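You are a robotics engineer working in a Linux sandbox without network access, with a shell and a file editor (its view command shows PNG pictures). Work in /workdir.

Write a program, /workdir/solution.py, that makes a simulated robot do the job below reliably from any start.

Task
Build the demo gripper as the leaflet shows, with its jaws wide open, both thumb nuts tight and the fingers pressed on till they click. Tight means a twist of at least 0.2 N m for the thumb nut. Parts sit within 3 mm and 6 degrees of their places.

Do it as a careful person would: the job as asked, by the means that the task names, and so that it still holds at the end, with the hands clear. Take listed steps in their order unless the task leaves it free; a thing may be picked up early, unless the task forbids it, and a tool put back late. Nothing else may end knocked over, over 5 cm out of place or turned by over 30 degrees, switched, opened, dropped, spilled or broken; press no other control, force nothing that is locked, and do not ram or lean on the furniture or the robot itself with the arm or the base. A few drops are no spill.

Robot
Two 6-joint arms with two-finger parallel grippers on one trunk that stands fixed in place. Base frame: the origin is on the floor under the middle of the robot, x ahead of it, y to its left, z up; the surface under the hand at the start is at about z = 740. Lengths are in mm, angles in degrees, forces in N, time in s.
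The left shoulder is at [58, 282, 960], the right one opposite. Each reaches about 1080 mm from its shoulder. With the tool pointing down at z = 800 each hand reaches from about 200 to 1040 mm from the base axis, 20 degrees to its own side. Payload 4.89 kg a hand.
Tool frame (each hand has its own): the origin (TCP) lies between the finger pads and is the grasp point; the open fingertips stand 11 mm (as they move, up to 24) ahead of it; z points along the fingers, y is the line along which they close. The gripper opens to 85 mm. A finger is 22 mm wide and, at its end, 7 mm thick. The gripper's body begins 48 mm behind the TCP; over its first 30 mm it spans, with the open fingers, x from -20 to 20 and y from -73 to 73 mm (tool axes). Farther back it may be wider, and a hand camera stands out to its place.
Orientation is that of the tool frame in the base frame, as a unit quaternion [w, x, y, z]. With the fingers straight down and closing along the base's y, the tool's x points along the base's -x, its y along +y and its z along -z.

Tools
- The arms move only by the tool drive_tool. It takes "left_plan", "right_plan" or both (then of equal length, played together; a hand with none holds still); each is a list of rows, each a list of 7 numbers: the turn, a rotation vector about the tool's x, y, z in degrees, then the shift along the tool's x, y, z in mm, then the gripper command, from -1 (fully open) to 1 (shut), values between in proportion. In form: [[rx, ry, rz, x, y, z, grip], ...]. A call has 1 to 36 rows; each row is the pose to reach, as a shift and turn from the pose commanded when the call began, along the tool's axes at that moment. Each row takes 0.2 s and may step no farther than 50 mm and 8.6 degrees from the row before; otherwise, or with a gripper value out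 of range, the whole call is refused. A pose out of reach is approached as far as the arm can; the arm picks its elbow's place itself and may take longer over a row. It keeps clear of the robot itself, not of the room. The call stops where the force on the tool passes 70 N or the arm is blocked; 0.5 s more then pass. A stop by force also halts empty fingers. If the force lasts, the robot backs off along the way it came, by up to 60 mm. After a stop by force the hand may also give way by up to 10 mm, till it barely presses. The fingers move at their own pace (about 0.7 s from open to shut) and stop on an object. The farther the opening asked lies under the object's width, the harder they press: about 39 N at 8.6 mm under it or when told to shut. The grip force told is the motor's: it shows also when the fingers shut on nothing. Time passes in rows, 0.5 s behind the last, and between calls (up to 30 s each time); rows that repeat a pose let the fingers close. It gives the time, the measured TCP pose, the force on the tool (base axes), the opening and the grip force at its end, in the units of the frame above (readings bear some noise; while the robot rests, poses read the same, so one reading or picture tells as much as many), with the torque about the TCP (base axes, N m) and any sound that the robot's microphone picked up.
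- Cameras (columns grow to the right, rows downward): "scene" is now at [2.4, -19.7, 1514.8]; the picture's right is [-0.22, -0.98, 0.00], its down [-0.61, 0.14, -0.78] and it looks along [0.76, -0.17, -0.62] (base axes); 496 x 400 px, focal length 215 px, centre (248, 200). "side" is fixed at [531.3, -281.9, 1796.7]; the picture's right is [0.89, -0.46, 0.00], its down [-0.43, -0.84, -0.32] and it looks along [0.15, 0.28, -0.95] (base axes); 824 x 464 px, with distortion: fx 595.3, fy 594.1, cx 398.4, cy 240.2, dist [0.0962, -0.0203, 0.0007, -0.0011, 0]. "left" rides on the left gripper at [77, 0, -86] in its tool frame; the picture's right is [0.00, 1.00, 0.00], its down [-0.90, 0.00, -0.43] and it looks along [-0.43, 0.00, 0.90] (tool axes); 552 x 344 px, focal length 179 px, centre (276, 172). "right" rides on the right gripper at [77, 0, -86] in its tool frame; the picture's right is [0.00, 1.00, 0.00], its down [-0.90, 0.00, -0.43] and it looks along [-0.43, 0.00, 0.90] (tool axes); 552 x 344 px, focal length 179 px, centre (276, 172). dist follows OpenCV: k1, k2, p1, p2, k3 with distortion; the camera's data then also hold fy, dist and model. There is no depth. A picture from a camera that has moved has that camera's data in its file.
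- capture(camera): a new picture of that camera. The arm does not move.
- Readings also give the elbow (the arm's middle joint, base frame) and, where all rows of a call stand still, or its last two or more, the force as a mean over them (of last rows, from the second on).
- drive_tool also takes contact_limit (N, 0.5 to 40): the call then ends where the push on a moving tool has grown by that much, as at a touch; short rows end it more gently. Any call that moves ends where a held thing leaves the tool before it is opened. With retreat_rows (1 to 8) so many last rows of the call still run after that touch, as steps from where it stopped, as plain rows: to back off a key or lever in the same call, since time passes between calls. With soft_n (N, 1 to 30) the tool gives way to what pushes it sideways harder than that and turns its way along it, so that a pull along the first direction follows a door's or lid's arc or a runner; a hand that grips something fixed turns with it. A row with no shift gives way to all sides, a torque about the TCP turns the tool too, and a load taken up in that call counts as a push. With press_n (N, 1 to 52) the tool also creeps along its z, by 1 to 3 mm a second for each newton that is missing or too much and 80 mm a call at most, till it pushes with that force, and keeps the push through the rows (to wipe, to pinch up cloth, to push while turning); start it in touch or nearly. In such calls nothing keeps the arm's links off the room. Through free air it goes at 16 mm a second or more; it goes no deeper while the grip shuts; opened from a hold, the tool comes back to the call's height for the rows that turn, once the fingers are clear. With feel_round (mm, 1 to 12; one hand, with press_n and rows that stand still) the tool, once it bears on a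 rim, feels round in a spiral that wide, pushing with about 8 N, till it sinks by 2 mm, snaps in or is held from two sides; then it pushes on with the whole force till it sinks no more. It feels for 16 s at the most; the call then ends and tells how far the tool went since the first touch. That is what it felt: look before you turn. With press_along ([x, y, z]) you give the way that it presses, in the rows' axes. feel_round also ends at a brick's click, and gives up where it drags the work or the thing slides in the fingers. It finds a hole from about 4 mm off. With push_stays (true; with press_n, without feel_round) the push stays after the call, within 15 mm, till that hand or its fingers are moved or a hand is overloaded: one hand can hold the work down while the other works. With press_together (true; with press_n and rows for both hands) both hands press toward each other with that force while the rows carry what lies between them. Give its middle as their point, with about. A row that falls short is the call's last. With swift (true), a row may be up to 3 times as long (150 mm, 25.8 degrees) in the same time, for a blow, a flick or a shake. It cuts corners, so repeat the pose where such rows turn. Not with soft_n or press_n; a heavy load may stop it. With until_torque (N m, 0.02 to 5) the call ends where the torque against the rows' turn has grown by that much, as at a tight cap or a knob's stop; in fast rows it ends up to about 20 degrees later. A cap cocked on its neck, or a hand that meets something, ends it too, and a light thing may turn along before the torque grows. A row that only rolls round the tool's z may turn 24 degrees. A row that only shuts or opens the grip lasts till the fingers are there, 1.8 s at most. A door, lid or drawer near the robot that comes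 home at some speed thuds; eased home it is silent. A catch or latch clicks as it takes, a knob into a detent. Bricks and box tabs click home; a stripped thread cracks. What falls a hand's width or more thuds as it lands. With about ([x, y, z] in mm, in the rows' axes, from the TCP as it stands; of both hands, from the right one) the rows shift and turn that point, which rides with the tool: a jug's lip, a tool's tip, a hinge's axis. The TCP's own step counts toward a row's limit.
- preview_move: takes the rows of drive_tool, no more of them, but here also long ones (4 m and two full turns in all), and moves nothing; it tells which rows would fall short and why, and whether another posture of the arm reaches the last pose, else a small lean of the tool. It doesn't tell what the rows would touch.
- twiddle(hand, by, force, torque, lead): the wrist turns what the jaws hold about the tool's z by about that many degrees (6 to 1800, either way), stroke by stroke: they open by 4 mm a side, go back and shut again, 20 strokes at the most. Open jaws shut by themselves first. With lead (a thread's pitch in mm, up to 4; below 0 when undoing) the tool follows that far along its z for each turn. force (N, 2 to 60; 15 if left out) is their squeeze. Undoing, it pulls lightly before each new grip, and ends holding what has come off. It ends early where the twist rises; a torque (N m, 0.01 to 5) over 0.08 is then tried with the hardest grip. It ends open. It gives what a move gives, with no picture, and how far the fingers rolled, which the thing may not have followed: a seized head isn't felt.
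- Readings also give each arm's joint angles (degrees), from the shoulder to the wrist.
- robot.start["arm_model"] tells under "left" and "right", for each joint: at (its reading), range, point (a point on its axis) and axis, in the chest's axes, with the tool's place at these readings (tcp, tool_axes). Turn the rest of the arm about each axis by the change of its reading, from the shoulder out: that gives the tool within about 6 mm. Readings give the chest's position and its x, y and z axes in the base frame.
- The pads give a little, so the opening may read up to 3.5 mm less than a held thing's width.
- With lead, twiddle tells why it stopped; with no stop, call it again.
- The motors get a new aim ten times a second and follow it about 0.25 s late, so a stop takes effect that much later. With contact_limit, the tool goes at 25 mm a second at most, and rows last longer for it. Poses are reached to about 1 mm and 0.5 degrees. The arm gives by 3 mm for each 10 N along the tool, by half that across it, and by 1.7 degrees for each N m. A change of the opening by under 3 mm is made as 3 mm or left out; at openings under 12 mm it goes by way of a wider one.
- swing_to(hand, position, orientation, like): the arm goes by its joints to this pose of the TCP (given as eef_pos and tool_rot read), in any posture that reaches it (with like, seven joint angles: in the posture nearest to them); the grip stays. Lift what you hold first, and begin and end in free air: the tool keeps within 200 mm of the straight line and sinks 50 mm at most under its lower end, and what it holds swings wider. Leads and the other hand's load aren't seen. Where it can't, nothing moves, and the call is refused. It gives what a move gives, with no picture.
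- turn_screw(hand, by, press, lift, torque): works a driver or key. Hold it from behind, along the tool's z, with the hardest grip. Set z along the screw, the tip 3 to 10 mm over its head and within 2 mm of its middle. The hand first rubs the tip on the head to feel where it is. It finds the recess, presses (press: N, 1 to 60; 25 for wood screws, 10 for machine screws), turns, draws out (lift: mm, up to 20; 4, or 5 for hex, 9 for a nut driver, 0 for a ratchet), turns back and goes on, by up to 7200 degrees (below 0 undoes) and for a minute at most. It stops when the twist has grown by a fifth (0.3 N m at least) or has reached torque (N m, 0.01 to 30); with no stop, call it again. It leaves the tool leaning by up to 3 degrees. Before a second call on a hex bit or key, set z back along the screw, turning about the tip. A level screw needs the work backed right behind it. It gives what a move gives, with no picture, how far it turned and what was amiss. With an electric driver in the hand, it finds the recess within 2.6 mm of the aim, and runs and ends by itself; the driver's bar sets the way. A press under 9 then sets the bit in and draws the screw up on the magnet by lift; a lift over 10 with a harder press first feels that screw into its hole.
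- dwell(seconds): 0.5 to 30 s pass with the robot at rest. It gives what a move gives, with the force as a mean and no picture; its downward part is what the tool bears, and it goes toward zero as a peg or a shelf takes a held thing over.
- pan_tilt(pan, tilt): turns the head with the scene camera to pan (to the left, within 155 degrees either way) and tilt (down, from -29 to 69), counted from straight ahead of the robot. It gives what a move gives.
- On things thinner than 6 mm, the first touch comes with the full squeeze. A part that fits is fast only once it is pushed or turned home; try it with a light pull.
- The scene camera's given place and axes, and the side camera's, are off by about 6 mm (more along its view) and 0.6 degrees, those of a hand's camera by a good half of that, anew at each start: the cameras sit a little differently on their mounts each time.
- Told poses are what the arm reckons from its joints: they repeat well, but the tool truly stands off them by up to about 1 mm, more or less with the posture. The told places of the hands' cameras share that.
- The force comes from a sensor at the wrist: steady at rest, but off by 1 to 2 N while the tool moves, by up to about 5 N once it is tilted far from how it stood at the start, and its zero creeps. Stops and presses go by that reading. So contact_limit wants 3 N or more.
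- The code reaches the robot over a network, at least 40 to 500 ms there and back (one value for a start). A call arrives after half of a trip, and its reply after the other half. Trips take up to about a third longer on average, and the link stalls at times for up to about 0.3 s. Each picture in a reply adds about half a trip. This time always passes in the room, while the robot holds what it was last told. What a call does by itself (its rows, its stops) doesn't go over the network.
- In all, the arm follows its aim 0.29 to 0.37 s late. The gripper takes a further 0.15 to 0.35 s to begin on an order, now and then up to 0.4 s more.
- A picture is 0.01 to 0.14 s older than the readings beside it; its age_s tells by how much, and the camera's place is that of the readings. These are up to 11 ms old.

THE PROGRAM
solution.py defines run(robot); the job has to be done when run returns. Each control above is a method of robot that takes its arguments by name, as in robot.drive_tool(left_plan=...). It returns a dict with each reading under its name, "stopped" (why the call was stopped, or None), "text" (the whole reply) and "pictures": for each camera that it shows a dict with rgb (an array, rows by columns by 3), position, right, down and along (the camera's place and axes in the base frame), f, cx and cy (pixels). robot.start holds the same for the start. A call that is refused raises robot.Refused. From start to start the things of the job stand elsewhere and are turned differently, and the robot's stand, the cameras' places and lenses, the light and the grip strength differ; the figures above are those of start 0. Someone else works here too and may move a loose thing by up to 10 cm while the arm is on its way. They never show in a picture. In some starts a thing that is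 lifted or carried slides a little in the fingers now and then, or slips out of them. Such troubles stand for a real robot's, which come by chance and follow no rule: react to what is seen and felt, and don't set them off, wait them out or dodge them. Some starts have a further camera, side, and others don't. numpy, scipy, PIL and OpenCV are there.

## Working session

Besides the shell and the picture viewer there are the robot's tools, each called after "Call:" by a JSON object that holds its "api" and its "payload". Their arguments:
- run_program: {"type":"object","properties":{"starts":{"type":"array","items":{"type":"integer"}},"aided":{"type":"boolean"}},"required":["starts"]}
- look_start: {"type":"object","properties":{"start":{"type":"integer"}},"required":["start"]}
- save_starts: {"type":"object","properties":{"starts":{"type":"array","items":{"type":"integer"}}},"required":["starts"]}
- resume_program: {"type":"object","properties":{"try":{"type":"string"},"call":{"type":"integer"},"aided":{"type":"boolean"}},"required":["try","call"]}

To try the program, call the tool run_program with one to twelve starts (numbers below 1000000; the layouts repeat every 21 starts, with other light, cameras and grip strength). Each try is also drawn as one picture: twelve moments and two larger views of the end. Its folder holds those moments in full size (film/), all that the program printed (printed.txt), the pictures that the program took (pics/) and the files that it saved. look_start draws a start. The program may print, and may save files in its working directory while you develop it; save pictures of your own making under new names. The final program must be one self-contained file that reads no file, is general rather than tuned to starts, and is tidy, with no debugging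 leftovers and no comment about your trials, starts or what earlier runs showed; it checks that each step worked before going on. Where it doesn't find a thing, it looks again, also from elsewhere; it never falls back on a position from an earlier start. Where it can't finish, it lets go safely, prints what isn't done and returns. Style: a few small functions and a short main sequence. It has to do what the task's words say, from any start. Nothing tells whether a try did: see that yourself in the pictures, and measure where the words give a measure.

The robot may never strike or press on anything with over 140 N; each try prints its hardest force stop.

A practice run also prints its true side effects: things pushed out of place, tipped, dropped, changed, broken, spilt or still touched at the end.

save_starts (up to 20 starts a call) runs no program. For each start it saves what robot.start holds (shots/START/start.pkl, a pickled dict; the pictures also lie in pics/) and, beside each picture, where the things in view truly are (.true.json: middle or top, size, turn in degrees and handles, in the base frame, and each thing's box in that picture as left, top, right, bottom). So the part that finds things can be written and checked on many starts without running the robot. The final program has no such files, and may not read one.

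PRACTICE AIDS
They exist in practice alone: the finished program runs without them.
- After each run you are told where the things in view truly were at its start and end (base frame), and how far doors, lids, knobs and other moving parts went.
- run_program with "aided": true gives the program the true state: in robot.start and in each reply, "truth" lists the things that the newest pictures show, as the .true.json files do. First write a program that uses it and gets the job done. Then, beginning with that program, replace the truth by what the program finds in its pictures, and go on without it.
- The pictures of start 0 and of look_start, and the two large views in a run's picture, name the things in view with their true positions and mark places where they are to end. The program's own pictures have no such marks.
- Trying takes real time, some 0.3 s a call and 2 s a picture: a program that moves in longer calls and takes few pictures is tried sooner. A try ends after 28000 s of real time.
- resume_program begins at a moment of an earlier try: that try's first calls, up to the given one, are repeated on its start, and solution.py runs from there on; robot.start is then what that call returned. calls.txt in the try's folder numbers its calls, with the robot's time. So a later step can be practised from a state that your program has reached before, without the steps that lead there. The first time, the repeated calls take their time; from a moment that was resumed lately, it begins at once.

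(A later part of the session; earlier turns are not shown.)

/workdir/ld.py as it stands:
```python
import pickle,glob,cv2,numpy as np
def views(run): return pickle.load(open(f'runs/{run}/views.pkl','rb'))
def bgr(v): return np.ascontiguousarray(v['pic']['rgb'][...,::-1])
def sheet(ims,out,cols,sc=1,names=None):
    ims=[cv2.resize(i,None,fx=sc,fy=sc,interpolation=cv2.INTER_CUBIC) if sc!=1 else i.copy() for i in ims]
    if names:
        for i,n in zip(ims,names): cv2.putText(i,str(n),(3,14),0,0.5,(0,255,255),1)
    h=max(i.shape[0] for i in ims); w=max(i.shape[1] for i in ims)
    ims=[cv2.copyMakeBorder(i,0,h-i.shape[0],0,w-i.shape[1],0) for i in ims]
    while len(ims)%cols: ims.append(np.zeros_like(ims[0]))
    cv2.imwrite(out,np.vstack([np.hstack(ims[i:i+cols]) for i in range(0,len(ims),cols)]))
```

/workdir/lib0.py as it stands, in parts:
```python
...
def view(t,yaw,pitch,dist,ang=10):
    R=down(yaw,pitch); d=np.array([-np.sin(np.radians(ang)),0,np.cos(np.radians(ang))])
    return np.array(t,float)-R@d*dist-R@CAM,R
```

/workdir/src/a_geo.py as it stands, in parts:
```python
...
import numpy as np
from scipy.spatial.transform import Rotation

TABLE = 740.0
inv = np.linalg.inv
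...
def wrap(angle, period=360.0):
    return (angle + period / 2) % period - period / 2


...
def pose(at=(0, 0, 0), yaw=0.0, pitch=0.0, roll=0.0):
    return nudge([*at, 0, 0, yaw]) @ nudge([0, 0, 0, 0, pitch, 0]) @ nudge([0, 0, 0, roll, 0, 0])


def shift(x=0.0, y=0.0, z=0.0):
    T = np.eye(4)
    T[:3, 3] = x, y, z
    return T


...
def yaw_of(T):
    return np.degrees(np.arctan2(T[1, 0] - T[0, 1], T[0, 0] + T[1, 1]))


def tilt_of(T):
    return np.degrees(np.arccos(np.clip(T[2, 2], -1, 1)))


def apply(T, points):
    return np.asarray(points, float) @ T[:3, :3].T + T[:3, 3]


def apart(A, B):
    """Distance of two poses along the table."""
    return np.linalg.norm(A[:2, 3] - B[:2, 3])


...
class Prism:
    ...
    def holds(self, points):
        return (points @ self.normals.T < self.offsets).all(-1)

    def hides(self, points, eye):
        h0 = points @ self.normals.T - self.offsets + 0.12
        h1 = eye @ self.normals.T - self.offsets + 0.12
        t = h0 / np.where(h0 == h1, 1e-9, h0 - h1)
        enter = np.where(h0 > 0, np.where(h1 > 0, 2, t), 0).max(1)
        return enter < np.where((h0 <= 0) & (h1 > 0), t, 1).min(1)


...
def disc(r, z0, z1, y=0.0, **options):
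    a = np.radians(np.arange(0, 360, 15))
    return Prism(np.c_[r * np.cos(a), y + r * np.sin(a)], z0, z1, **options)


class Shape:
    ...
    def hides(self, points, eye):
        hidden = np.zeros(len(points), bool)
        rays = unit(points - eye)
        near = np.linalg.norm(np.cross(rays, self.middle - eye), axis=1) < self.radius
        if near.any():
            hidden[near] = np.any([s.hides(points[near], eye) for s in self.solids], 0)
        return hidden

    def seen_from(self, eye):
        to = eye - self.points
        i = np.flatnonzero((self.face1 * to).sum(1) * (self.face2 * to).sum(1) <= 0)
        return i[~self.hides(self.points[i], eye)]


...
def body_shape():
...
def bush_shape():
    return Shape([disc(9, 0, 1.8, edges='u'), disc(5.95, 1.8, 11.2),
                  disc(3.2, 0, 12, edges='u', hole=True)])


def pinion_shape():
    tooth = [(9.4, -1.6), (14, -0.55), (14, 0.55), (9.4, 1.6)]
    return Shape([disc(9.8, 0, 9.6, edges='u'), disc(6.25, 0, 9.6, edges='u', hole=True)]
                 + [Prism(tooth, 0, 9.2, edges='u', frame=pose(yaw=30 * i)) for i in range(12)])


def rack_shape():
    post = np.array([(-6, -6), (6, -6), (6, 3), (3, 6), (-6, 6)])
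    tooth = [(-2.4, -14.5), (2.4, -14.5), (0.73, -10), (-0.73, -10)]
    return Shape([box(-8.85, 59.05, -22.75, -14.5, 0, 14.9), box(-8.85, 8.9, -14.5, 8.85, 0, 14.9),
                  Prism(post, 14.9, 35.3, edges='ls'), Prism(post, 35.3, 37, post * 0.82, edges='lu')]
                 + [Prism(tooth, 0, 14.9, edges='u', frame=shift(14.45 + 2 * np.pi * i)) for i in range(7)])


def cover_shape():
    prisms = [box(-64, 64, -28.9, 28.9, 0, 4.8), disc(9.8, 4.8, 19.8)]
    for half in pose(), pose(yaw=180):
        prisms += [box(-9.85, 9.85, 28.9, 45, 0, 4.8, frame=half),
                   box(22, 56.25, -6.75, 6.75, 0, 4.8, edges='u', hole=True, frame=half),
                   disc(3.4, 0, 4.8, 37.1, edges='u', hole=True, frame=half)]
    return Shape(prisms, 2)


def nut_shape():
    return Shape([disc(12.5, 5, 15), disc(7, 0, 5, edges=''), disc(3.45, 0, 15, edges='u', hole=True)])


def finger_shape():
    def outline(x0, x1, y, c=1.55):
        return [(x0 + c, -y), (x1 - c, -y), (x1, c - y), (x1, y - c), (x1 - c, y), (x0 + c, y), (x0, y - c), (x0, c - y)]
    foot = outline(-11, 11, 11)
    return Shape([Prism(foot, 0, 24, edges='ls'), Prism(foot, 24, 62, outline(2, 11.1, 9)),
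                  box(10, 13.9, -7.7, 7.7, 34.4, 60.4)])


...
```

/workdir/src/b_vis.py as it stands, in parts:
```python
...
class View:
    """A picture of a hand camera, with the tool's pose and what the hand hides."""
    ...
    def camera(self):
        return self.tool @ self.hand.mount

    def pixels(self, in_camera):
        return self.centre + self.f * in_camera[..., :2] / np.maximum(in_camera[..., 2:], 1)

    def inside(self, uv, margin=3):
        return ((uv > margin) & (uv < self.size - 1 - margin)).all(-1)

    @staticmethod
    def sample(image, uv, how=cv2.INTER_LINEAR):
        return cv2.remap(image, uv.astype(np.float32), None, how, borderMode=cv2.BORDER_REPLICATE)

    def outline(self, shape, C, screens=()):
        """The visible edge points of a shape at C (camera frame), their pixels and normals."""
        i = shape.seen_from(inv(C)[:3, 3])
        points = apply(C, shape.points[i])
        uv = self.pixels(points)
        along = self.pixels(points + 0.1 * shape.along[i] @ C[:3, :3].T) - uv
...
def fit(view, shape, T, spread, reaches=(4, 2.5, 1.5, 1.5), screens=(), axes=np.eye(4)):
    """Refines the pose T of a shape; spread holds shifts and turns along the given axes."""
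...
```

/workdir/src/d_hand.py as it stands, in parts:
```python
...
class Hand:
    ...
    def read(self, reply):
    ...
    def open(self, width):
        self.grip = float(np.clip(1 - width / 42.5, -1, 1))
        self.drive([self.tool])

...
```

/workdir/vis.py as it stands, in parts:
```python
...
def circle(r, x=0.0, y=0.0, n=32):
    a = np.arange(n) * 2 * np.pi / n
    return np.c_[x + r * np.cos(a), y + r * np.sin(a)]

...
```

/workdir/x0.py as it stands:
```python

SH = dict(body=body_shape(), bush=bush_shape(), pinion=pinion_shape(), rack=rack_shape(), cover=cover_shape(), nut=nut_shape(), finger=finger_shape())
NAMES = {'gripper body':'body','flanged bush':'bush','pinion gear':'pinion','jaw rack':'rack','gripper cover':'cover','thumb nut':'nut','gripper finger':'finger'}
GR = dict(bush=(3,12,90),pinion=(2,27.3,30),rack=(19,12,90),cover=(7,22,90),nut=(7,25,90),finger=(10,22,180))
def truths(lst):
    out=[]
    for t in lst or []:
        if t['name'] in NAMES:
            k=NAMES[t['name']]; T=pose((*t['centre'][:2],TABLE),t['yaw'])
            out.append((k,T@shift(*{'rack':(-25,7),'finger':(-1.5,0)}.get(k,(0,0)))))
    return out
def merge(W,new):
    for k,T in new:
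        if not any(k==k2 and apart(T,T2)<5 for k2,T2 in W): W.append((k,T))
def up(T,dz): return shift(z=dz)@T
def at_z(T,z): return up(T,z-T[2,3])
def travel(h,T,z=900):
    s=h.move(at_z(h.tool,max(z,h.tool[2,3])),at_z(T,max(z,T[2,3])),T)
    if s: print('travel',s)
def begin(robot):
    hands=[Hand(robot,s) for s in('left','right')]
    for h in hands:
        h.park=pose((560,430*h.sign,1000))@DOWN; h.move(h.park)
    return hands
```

View /workdir/v/a.png

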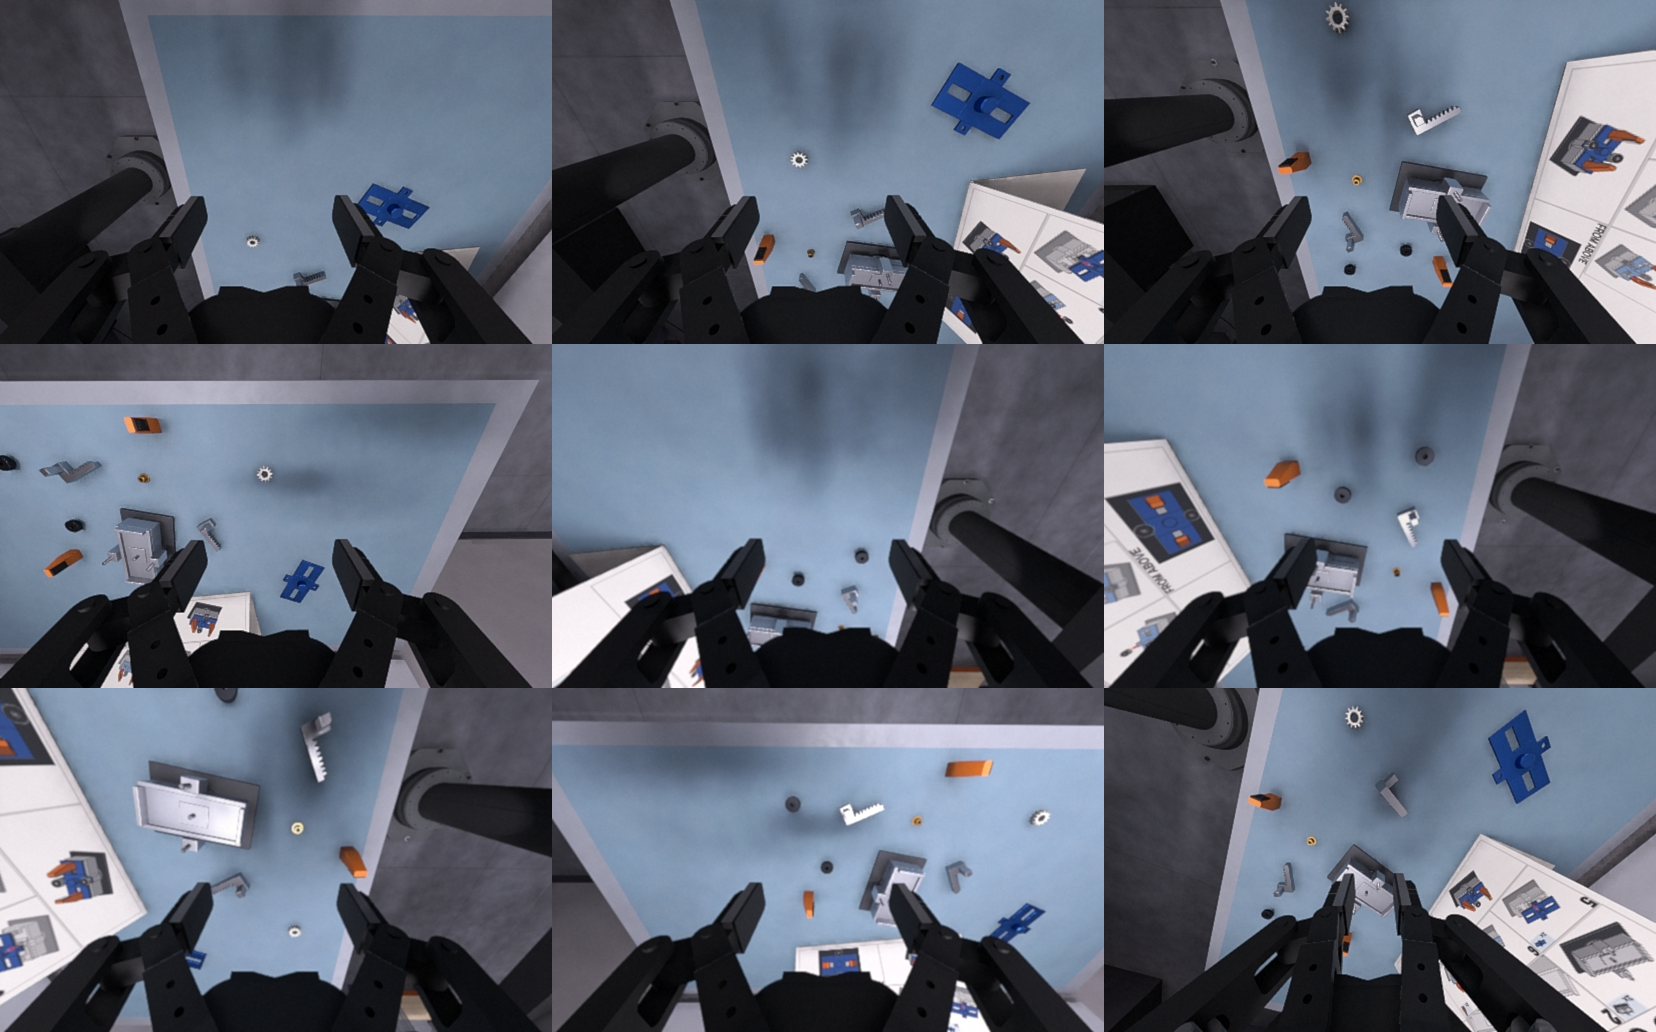

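```bash
cd /workdir && cat > base.py <<'EOF'
import runpy,pickle,cv2,numpy as np,types,sys
from ld import *
def load(*files):
    ns={}
    exec(compile(''.join(open(f).read() for f in files),'cat','exec'),ns); return ns
class FH:
    def __init__(s,d,mount=None): s.mount=d['mount'] if mount is None else mount; s.width=d['width']; s.side=d['side']
np.set_printoptions(precision=2,suppress=True,linewidth=200)
EOF
cat > c1.py <<'EOF'
from base import *
globals().update(load('src/a_geo.py','src/b_vis.py','x0.py'))
import matplotlib
EOF
python c1.py 2>&1 | tail -1
cat > c1.py <<'EOF'
from base import *
globals().update(load('src/a_geo.py','src/b_vis.py','x0.py'))
ims=[]
for run,i in (('010_start22',2),('010_start22',3),('010_start25',5),('010_start30',6),('010_start28',2),('010_start32',1)):
    d=views(run)[i]; v=View(d['pic'],FH(d))
    L=np.log(cv2.GaussianBlur(v.rgb,(0,0),0.7)+8); w=L[...,0]-L[...,2]; l=L.mean(2)
    m=(w<-0.15)&(w>-0.7)&(l>4); w0=np.median(w[m]); print(w0,np.median(l[m]),np.percentile(w[m],[5,25,75,95]))
    ims+=[bgr(d),cv2.applyColorMap(np.clip((w-w0+0.2)*255/0.6,0,255).astype(np.uint8),cv2.COLORMAP_TURBO)]
sheet(ims,'v/a.png',4,0.9)
EOF
python c1.py
```

```text
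ModuleNotFoundError: No module named 'matplotlib'
-0.27786493 4.944342 [-0.32 -0.3  -0.27 -0.25]
-0.27489948 5.0024157 [-0.31 -0.29 -0.26 -0.25]
-0.2247324 5.054254 [-0.25 -0.24 -0.21 -0.19]
-0.26599216 4.9530673 [-0.29 -0.28 -0.26 -0.24]
-0.23954153 5.0548015 [-0.28 -0.26 -0.23 -0.21]
-0.32654667 4.922241 [-0.34 -0.33 -0.32 -0.28]
```

View /workdir/v/a.png

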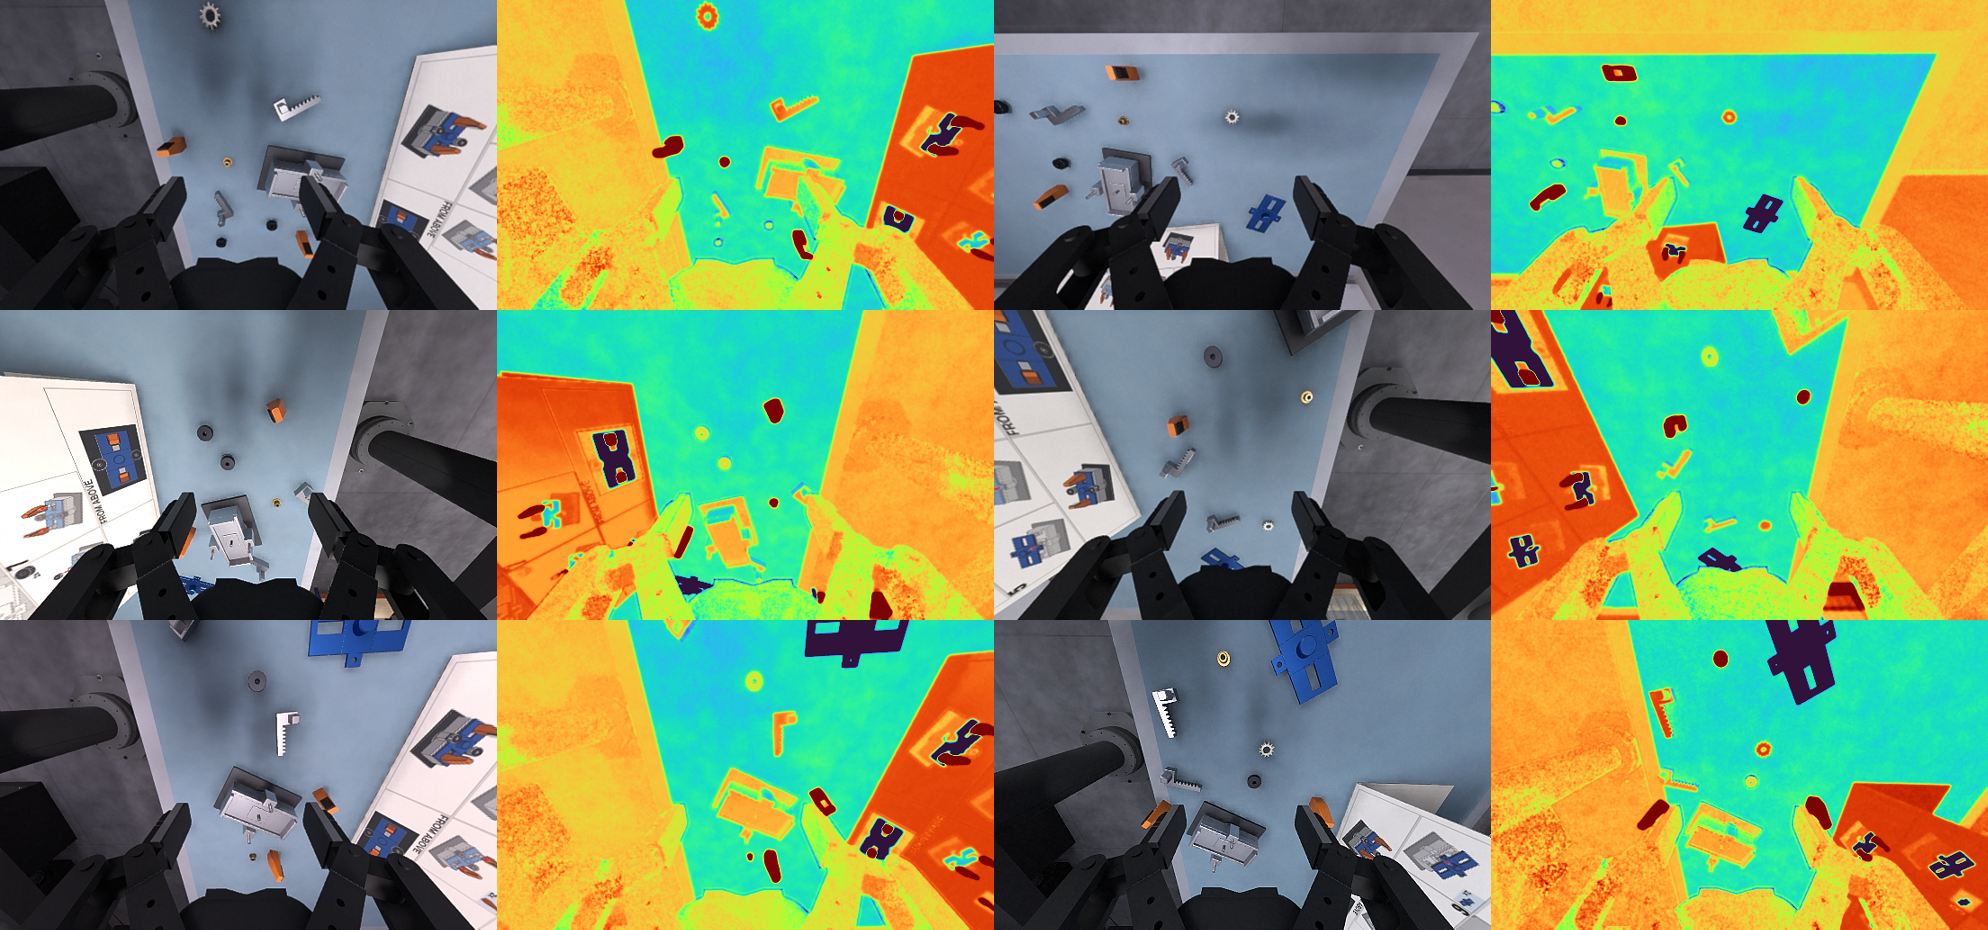

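```bash
cd /workdir && cat > c2.py <<'EOF'
from base import *
globals().update(load('src/a_geo.py','src/b_vis.py','x0.py'))
def sil(v,shape,T):
    m=np.zeros(v.rgb.shape[:2],np.uint8); C=inv(v.camera)@T
    for s in shape.solids:
        cv2.fillConvexPoly(m,cv2.convexHull(np.round(v.pixels(apply(C,s.corners))*8).clip(-1e6,1e6).astype(np.int32)),1,shift=3)
    return m>0
if __name__=='__main__':
    V=views('010_start22'); ims=[]
    for i in (2,9,10,11,13,19,20,21,24):
        d=V[i]; v=View(d['pic'],FH(d)); im=(255*(bgr(d)/255.)**0.6).astype(np.uint8)
        m=sil(v,v.jaws,v.tool); im[(m&~cv2.erode(m.astype(np.uint8),None).astype(bool))]=(0,0,255); ims.append(im)
    sheet(ims,'v/a.png',3)
    w=[];g=[]
    for run in glob.glob('runs/010*'):
        for d in views(run[5:])[::2]:
            v=View(d['pic'],FH(d)); L=np.log(cv2.GaussianBlur(v.rgb,(0,0),0.7)+8); W=L[...,0]-L[...,2]; l=L.mean(2)
            m=(W<-0.12)&(W>-0.5)&(l>4.2); w0=np.median(W[m]); m&=abs(W-w0)<0.06
            e=np.sqrt((v.slopes[0]**2+v.slopes[1]**2).mean(2))/v.level
            w.append((w0,np.median(l[m]),m.mean(),*np.percentile(W[m]-w0,[2,98]),np.percentile(l[m],1)-np.median(l[m]),*np.percentile(e[m],[50,80,90])*100))
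    print(np.percentile(w,[0,5,50,95,100],axis=0))
EOF
python c2.py
```

```text
[[-0.43  4.51  0.25 -0.06  0.01 -0.79  0.27  0.56  0.82]
 [-0.4   4.78  0.33 -0.05  0.02 -0.74  0.35  0.7   1.06]
 [-0.27  4.94  0.51 -0.04  0.03 -0.58  0.51  0.96  1.5 ]
 [-0.15  5.1   0.7  -0.02  0.04 -0.41  0.89  1.45  2.18]
 [-0.14  5.24  0.78 -0.02  0.06 -0.29  1.03  1.8   4.47]]
```

View /workdir/v/a.png

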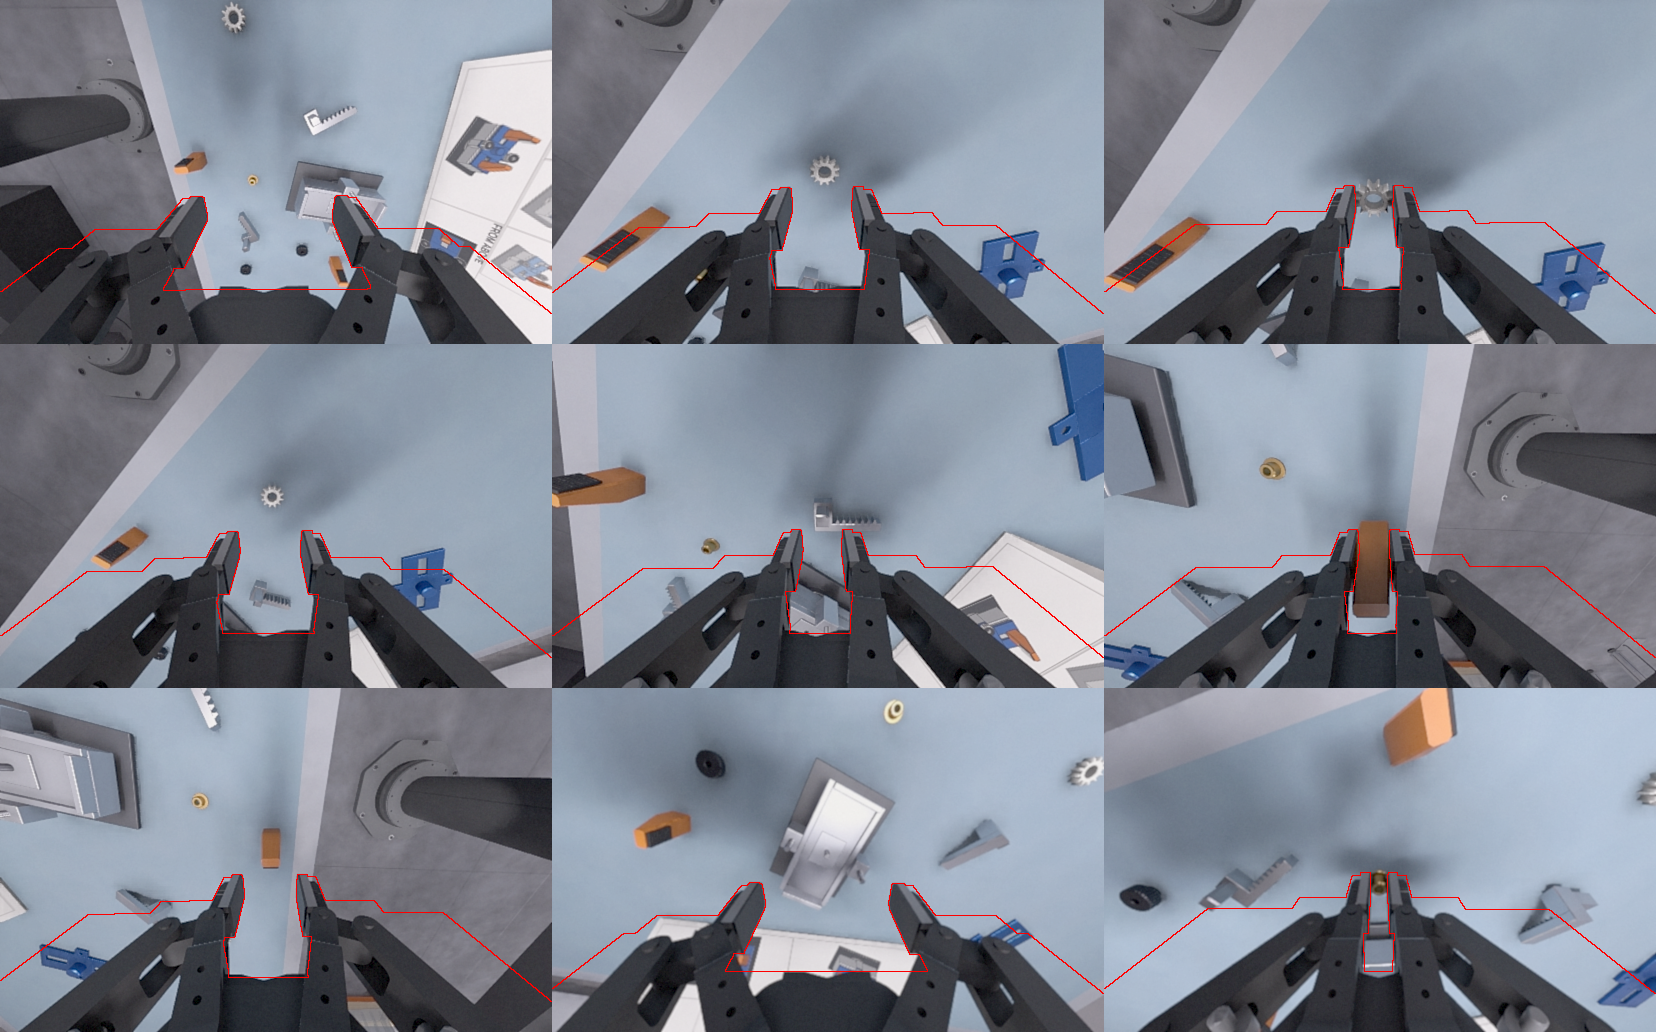

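```bash
cd /workdir && python - <<'EOF'
s=open('src/a_geo.py').read()
s=s.replace("from scipy.spatial.transform import Rotation","from scipy.spatial import ConvexHull\nfrom scipy.spatial.transform import Rotation")
s=s.replace("disc(9.8, 4.8, 19.8)]","disc(11, 4.8, 19.8)]")
open('src/a_geo.py','w').write(s)
EOF
cat > c3.py <<'EOF'
from base import *
globals().update(load('src/a_geo.py','src/b_vis.py','x0.py'))
ims=[]
for run in ('010_start24','010_start26','010_start31'):
  for d in views(run):
    if d['tag'] in('cover pre',):
        v=View(d['pic'],FH(d)); T=[T for k,T in truths(d['truth']) if k=='cover'][0]
        T,sc=fit(v,SH['cover'],T,[3,3,1,0,0,3]); 
        _,uv,_=v.outline(SH['cover'],inv(v.camera)@T,[(v.jaws,v.tool)])
        c=v.pixels(apply(inv(v.camera),T[:3,3])).astype(int); S=5
        im=cv2.resize((255*(bgr(d)/255.)**0.6).astype(np.uint8),None,fx=S,fy=S,interpolation=cv2.INTER_CUBIC)
        for u in uv: cv2.circle(im,tuple(((u+0.5)*S-0.5).round().astype(int)),1,(0,0,255),-1)
        ims.append(im[(c[1]-55)*S:(c[1]+55)*S,(c[0]-55)*S:(c[0]+55)*S]); print(sc)
sheet(ims,'v/a.png',3)
EOF
python c3.py
```

```text
0.846878474258749
0.8279730963540258
0.8143674032215727
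```

View /workdir/v/a.png

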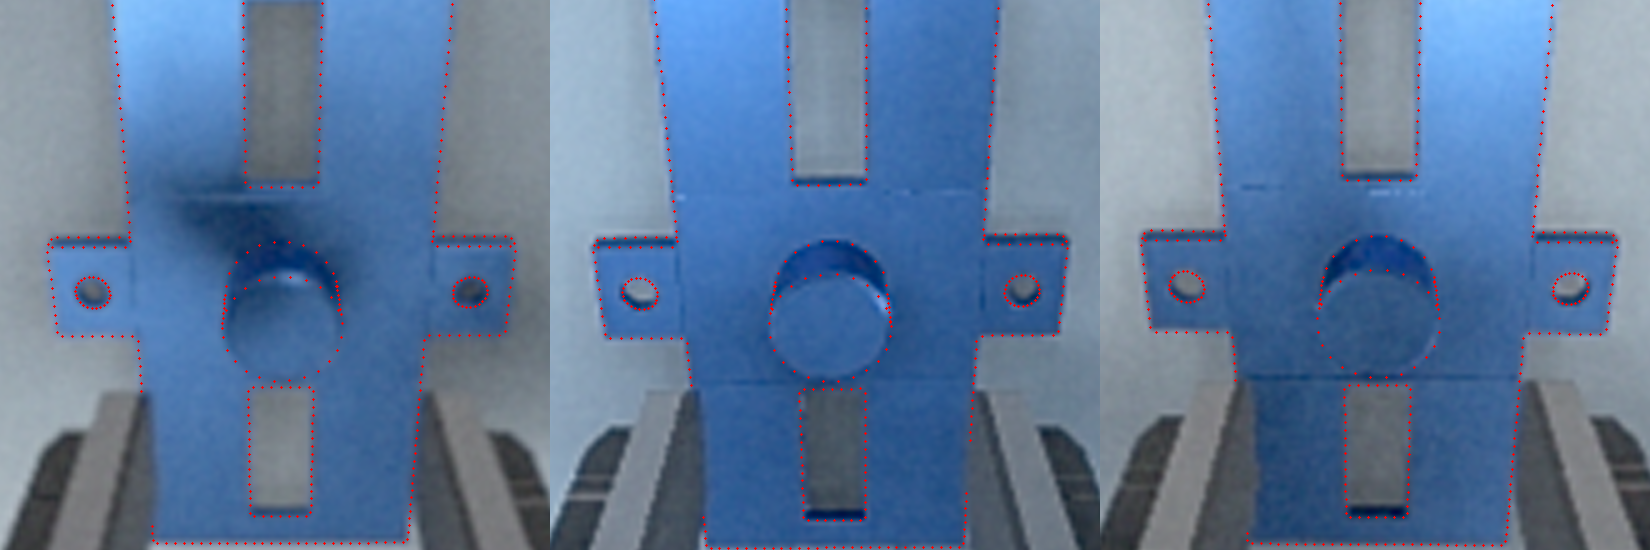

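```bash
cd /workdir && cat > src/c_find.py <<'EOF'


# ---------------------------------------------------------------- finding the parts

class Kind:
    """A kind of part: its model, colour, symmetry and the ways in which it can lie."""

    def __init__(self, name, shape, count, colour, period):
        self.name, self.shape, self.count, self.colour, self.period = name, shape, count, colour, period
        self.round = period < 90
        self.rests = [np.eye(4)] if name == 'body' else self.stable_poses()

    def stable_poses(self):
        hull = ConvexHull(self.shape.corners).equations
        centre = self.shape.filling(1.5).mean(0)
        rests = [np.eye(4)]
        for face in hull:
            down, height = face[:3], -face[3] - face[:3] @ centre
            spread = centre + height * down + 0.1 * height * np.cross(down, np.vstack([np.eye(3), -np.eye(3)]))
            if (spread @ hull[:, :3].T + hull[:, 3]).max() < 0.3:
                rest = self.lying(down)
                if not any(self.turn_between(rest, other) < 12 for other in rests):
                    rests.append(rest)
        return rests

    def lying(self, down):
        """The pose in which the part touches z = 0 with this direction of its own pointing down."""
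        T = np.eye(4)
        T[:3, :3] = Rotation.align_vectors([(0, 0, -1)], [down])[0].as_matrix()
        return shift(z=-apply(T, self.shape.corners)[:, 2].min()) @ T

    def turn_between(self, A, B):
        """By how much two poses differ in which side of the part is up."""
        if self.name == 'pinion':
            return abs(abs(wrap(tilt_of(A), 180)) - abs(wrap(tilt_of(B), 180)))
        if self.round:
            return abs(tilt_of(A) - tilt_of(B))
        return min(tilt_of(A @ pose(yaw=a) @ inv(B)) for a in range(0, 360, self.period))

    def yaws(self, rest):
        upright = tilt_of(rest) < 1
        return np.arange(0, self.period, 7.5 if self.round else 12) if upright else np.arange(0, 360, 12)


BODY = Kind('body', body_shape(), 1, 'grey', 180)
BUSH = Kind('bush', bush_shape(), 1, 'brass', 1)
PINION = Kind('pinion', pinion_shape(), 1, 'grey', 30)
RACK = Kind('rack', rack_shape(), 2, 'grey', 360)
COVER = Kind('cover', cover_shape(), 1, 'blue', 180)
NUT = Kind('nut', nut_shape(), 2, 'grey', 1)
FINGER = Kind('finger', finger_shape(), 2, 'orange', 360)
KINDS = BODY, BUSH, PINION, RACK, COVER, NUT, FINGER


class Thing:
    """A part as it was seen; quality tells how well its model met the picture (0 to 1)."""

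    def __init__(self, kind, T, quality=1.0):
        self.kind, self.shape, self.pose, self.quality = kind, kind.shape, T, quality

    @property
    def middle(self):
        return apply(self.pose, self.shape.middle)


def grow(mask, by):
    size = 2 * abs(by) + 1
    how = cv2.dilate if by > 0 else cv2.erode
    return how(mask.astype(np.uint8), cv2.getStructuringElement(cv2.MORPH_ELLIPSE, (size, size))) > 0


def patches(mask, least):
    """The connected patches of a mask that have at least so many pixels, largest first."""
    _, labels, stats, _ = cv2.connectedComponentsWithStats(mask.astype(np.uint8), connectivity=4)
    return [labels == i for i in np.argsort(-stats[:, 4]) if i and stats[i, 4] >= least]


class Colours:
    """A picture sorted into bare mat, the parts' colours, and what cannot be told."""

    def __init__(self, view):
        logs = np.log(cv2.GaussianBlur(view.rgb, (0, 0), 0.7) + 8)
        clear = ~grow(view.silhouette(view.jaws, view.tool), 3)
        rows, columns = np.indices(clear.shape)
        x, y, _ = view.on_level(np.dstack([columns, rows]), TABLE).transpose(2, 0, 1)
        smooth = clear & (np.sqrt((view.slopes[0] ** 2 + view.slopes[1] ** 2).mean(2)) < 0.035 * view.level)
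        warm = logs[..., 0] - logs[..., 2]
        ahead = smooth & (x > 600) & (x < 1100) & (abs(y) < 600) & (warm > -0.55)
        if ahead.sum() < 500:
            ahead = clear
        ahead &= abs(warm - np.percentile(warm[ahead], 25)) < 0.06
        logs -= np.median(logs[ahead], 0)
        warm, red, self.light = logs[..., 0] - logs[..., 2], logs[..., 0] - logs[..., 1], logs.mean(2)
        plain = smooth & (abs(warm) < 0.09) & (self.light > -1.1)
        self.mat = np.any([np.zeros_like(plain)] + patches(plain, 1200), 0)
        field = np.zeros(clear.shape, np.uint8)
        if self.mat.any():
            cv2.fillConvexPoly(field, cv2.convexHull(cv2.findNonZero(self.mat.astype(np.uint8))), 1)
        self.known = grow(field, -2) & clear
        tinted = clear & (warm > 0.62)
        self.masks = {'blue': clear & (warm < -0.4), 'orange': tinted & (red > 0.45), 'brass': tinted & (red <= 0.45)}
        self.masks['grey'] = self.known & ~self.mat & ~grow(tinted | self.masks['blue'], 2)
        self.warm, self.red = warm, red

    def blobs(self, colour):
        """The patches of a colour that have mat around them."""
        for blob in patches(grow(grow(self.masks[colour], -1), 1), 14):
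            ring = grow(blob, 6) & ~grow(blob, 3)
            if self.mat[ring].mean() > 0.2:
                yield blob


def guesses(view, blob, against, kind, rests, level=TABLE):
    """Poses whose silhouettes cover the blob and little of the mask against, best first."""
    centre = np.argwhere(blob).mean(0)[::-1]
    weight, area, found = blob.astype(np.float32) - against, blob.sum(), []
    for rest in rests:
        for yaw in kind.yaws(rest):
            T = pose((0, 0, level), yaw) @ rest
            middle = apply(T, kind.shape.middle)
            T[:3, 3] += view.on_level(centre, middle[2]) - middle
            mask = view.silhouette(kind.shape, T)
            if not 0.15 < mask.sum() / area < 3.5:
                break
            x, y, w, h = cv2.boundingRect(mask.astype(np.uint8))
            slack = 3 + max(w, h) // 3
            window = cv2.getRectSubPix(weight, (w + 2 * slack, h + 2 * slack), (x + (w - 1) / 2, y + (h - 1) / 2))
            sums = cv2.matchTemplate(window, mask[y:y + h, x:x + w].astype(np.float32), cv2.TM_CCORR)
            _, best, _, at = cv2.minMaxLoc(sums)
            T[:3, 3] += view.on_level(centre + at - slack, middle[2]) - view.on_level(centre, middle[2])
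            found.append((best, T))
    return [T for _, T in sorted(found, key=lambda f: -f[0])]


def judge(view, colours, blob, kind, T):
    """Fits a guess to the edges, and rates it by them and by how well it fills the blob."""
    upright = kind.period == 1 and tilt_of(T) < 1
    T, score = fit(view, kind.shape, T, [4, 4, 0.7, 0, 0, 0 if upright else 8], (4, 2.5, 1.5, 1.5))
    mask = view.silhouette(kind.shape, T)
    if not mask.any():
        return Thing(kind, T, 0)
    spill, covered = colours.mat[mask].mean(), grow(mask, 2)[blob].mean()
    thing = Thing(kind, T, score * (1 - spill) ** 2 * covered ** 0.5 * view.share_seen(kind.shape, T))
    thing.info = (score, spill, covered, view.share_seen(kind.shape, T), colours.light[mask].mean(), colours.warm[mask].mean(), colours.red[mask].mean())
    return thing


def find(view, kinds=KINDS, fallen=False):
    """The parts of these kinds that lie on the mat in this picture."""
    colours, things = Colours(view), []
    for colour in {kind.colour for kind in kinds}:
        for blob in colours.blobs(colour):
            tries = [judge(view, colours, blob, kind, T) for kind in kinds if kind.colour == colour
                     for rest in (kind.rests if fallen else kind.rests[:1])
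                     for T in guesses(view, blob, colours.mat, kind, [rest])[:4]]
            if tries:
                things.append(max(tries, key=lambda thing: thing.quality))
    return things
EOF
python - <<'EOF'
s=open('/workdir/src/a_geo.py').read()
s=s.replace('''    def seen_from(self, eye):''','''    def filling(self, step):
        """The points of a grid that lie within the shape."""
        low, high = self.corners.min(0), self.corners.max(0)
        grid = np.mgrid[tuple(slice(a + step / 2, b, step) for a, b in zip(low, high))].reshape(3, -1).T
        return grid[np.any([s.holds(grid) for s in self.solids], 0)]

    def seen_from(self, eye):''')
open('/workdir/src/a_geo.py','w').write(s)
s=open('/workdir/src/b_vis.py').read()
s=s.replace('''    @staticmethod
    def sample(''','''    def on_level(self, uv, z):
        """Where the rays through these pixels meet the height z."""
        rays = np.concatenate([(uv - self.centre) / self.f, np.ones_like(uv[..., :1])], -1) @ self.camera[:3, :3].T
        eye = self.camera[:3, 3]
        return eye + rays * (z - eye[2]) / np.minimum(rays[..., 2:], -0.05)

    def silhouette(self, shape, T):
        mask, C = np.zeros(self.size[::-1], np.uint8), inv(self.camera) @ T
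        for solid in shape.solids:
            uv = np.round(8 * self.pixels(apply(C, solid.corners))).astype(np.int32)
            cv2.fillConvexPoly(mask, cv2.convexHull(uv), 1, shift=3)
        return mask > 0

    def share_seen(self, shape, T):
        """The share of a shape that is within the picture and not behind the hand."""
        points = apply(T, shape.points[::5])
        hidden = self.jaws.hides(apply(inv(self.tool), points), self.hand.mount[:3, 3])
        return np.mean(self.inside(self.pixels(apply(inv(self.camera), points))) & ~hidden)

    @staticmethod
    def sample(''')
open('/workdir/src/b_vis.py','w').write(s)
EOF
cat > e1.py <<'EOF'
from base import *
import time
from multiprocessing import Pool
cv2.setNumThreads(1)
globals().update(load('src/a_geo.py','src/b_vis.py','src/c_find.py','x0.py'))
def one(run):
    out=[]
    for i,d in enumerate(views(run)):
        if not(d['tag'].startswith('survey') or d['tag'].endswith('above')): continue
        v=View(d['pic'],FH(d,views_mount[run][d['side']])); t0=time.time(); F=find(v); dt=time.time()-t0
        tr=[(k,T) for (k,T),t in zip(truths(d['truth']),[t for t in d['truth'] if t['name'] in NAMES]) if t['tilt']<3]
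        hit=set()
        for f in F:
            m=[(j,T) for j,(k,T) in enumerate(tr) if k==f.kind.name and apart(T,f.pose)<8 and (f.kind.round or abs(wrap(yaw_of(T)-yaw_of(f.pose),f.kind.period))<8)]
            if m: hit.add(m[0][0])
            out.append((run,i,d['tag'],f.kind.name,'ok' if m else 'false',f.quality,getattr(f,'info',None),f.pose[:2,3],dt))
        for j,(k,T) in enumerate(tr):
            if j not in hit: out.append((run,i,d['tag'],k,'miss',v.share_seen(SH[k],T),None,T[:2,3],dt))
    return out
runs=sorted(r[5:] for r in glob.glob('runs/010*'))
views_mount={r:{d['side']:d['mount'] for d in views(r)} for r in runs}
if __name__=='__main__':
    for k in KINDS: print(k.name,[(round(tilt_of(r)),r[2,:3].round(2).tolist()) for r in k.rests])
    with Pool(2) as p: R=sum(p.map(one,runs),[])
    pickle.dump(R,open('e1.pkl','wb'))
    print('time',np.mean([r[-1] for r in R]))
    for k in SH:
        ok=[r for r in R if r[3]==k and r[4]=='ok']; fa=[r for r in R if r[3]==k and r[4]=='false']; mi=[r for r in R if r[3]==k and r[4]=='miss' and r[5]>0.95]
        print(k,len(ok),'q',np.percentile([r[5] for r in ok],[0,5,25,50,95]),'false',len(fa),np.sort([r[5] for r in fa])[::-1][:6],'miss',len(mi))
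        print('    colour',np.percentile([r[6][4:] for r in ok if r[5]>0.3],[0,2,50,98,100],axis=0).T.round(2).tolist())
EOF
OMP_NUM_THREADS=1 python e1.py
```

```text
body [(0, [0.0, 0.0, 1.0])]
bush [(0, [0.0, 0.0, 1.0]), (108, [-0.94, 0.12, -0.31]), (180, [-0.0, 0.0, -1.0])]
pinion [(0, [0.0, 0.0, 1.0]), (90, [-0.87, 0.5, 0.0])]
rack [(0, [0.0, 0.0, 1.0]), (90, [0.0, 1.0, 0.0]), (90, [1.0, 0.0, 0.0]), (90, [-0.39, -0.92, 0.0]), (129, [0.0, 0.78, -0.63])]
cover [(0, [0.0, 0.0, 1.0]), (180, [-0.0, 0.0, -1.0])]
nut [(0, [0.0, 0.0, 1.0]), (90, [-0.61, -0.79, 0.0]), (180, [-0.0, 0.0, -1.0]), (43, [0.62, 0.26, 0.74])]
finger [(0, [0.0, 0.0, 1.0]), (106, [0.68, 0.68, -0.27]), (109, [0.95, 0.0, -0.32]), (85, [-1.0, 0.0, 0.08]), (90, [0.0, 1.0, 0.0]), (90, [0.0, -1.0, 0.0])]
time 1.441398659895108
body 142 q [0.03 0.26 0.41 0.54 0.72] false 115 [0.29 0.28 0.26 0.25 0.24 0.23] miss 1
    colour [[-0.92, -0.7, -0.27, 0.11, 0.24], [0.09, 0.11, 0.15, 0.22, 0.26], [0.08, 0.09, 0.12, 0.15, 0.16]]
bush 110 q [0.03 0.5  0.61 0.65 0.81] false 1 [0.21] miss 41
    colour [[-1.09, -0.94, -0.49, 0.12, 0.2], [0.43, 0.46, 0.64, 0.88, 0.89], [0.18, 0.2, 0.27, 0.35, 0.37]]
pinion 101 q [0.03 0.48 0.64 0.74 0.86] false 72 [0.36 0.35 0.32 0.31 0.3  0.29] miss 33
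    colour [[-0.57, -0.4, -0.02, 0.16, 0.2], [0.18, 0.19, 0.23, 0.26, 0.28], [0.1, 0.11, 0.13, 0.15, 0.16]]
rack 259 q [0.15 0.41 0.6  0.67 0.79] false 263 [0.37 0.36 0.34 0.34 0.33 0.32] miss 14
    colour [[-0.91, -0.58, -0.26, 0.37, 0.48], [0.01, 0.03, 0.11, 0.26, 0.34], [0.02, 0.04, 0.09, 0.15, 0.19]]
cover 134 q [0.06 0.33 0.55 0.69 0.88] false 8 [0.62 0.39 0.12 0.12 0.1  0.08] miss 1
    colour [[-1.18, -1.07, -0.74, -0.24, -0.13], [-0.95, -0.91, -0.78, -0.38, -0.26], [-0.48, -0.45, -0.37, -0.14, -0.1]]
nut 260 q [0.1  0.33 0.6  0.7  0.84] false 213 [0.8  0.75 0.73 0.73 0.72 0.72] miss 43
    colour [[-2.05, -1.58, -1.03, -0.35, -0.08], [-0.05, -0.01, 0.06, 0.13, 0.18], [0.0, 0.03, 0.08, 0.12, 0.15]]
finger 222 q [0.18 0.45 0.61 0.67 0.76] false 22 [0.69 0.55 0.55 0.52 0.51 0.46] miss 9
    colour [[-1.14, -1.01, -0.56, -0.33, -0.28], [0.69, 0.74, 1.1, 1.45, 1.5], [0.39, 0.45, 0.58, 0.7, 0.72]]
```

```bash
cd /workdir && cat > e2.py <<'EOF'
from base import *
import random
globals().update(load('src/a_geo.py','src/b_vis.py','src/c_find.py','x0.py'))
R=pickle.load(open('e1.pkl','rb')); random.seed(1)
sel=[]
for a in sys.argv[1:]:
    k,w,n=a.split(':'); L=[r for r in R if r[3]==k and r[4]==w and (w!='miss' or r[5]>0.95)]
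    if w=='miss': random.shuffle(L)
    else: L.sort(key=lambda r:r[5]*(-1 if w=='false' else 1))
    sel+=L[:int(n)]
ims=[];names=[]
for r in sel:
    V=views(r[0]); d=V[r[1]]; v=View(d['pic'],FH(d,{x['side']:x['mount'] for x in V}[d['side']])); c=Colours(v)
    u=v.pixels(apply(inv(v.camera),(*r[7],750))).astype(int)
    m=np.zeros_like(bgr(d)); m[c.mat]=(90,90,90); m[~c.known]//=2
    for k,col in dict(blue=(255,0,0),orange=(0,100,255),brass=(0,255,255),grey=(255,255,255)).items(): m[c.masks[k]]=col
    cr=lambda im: cv2.getRectSubPix(im,(70,70),tuple(map(float,np.clip(u,0,v.size-1))))
    ims.append(np.hstack([cr(bgr(d)),cr(m)])); names.append(f'{r[0][-2:]}/{r[1]} {r[3]} {r[4]} {r[5]:.2f}')
sheet(ims,'v/a.png',5,2.4,names)
EOF
python e2.py bush:miss:5 pinion:miss:5 rack:miss:5 nut:miss:5 nut:false:10 finger:false:5 finger:miss:3 cover:false:2
```

```text
(no output)
```

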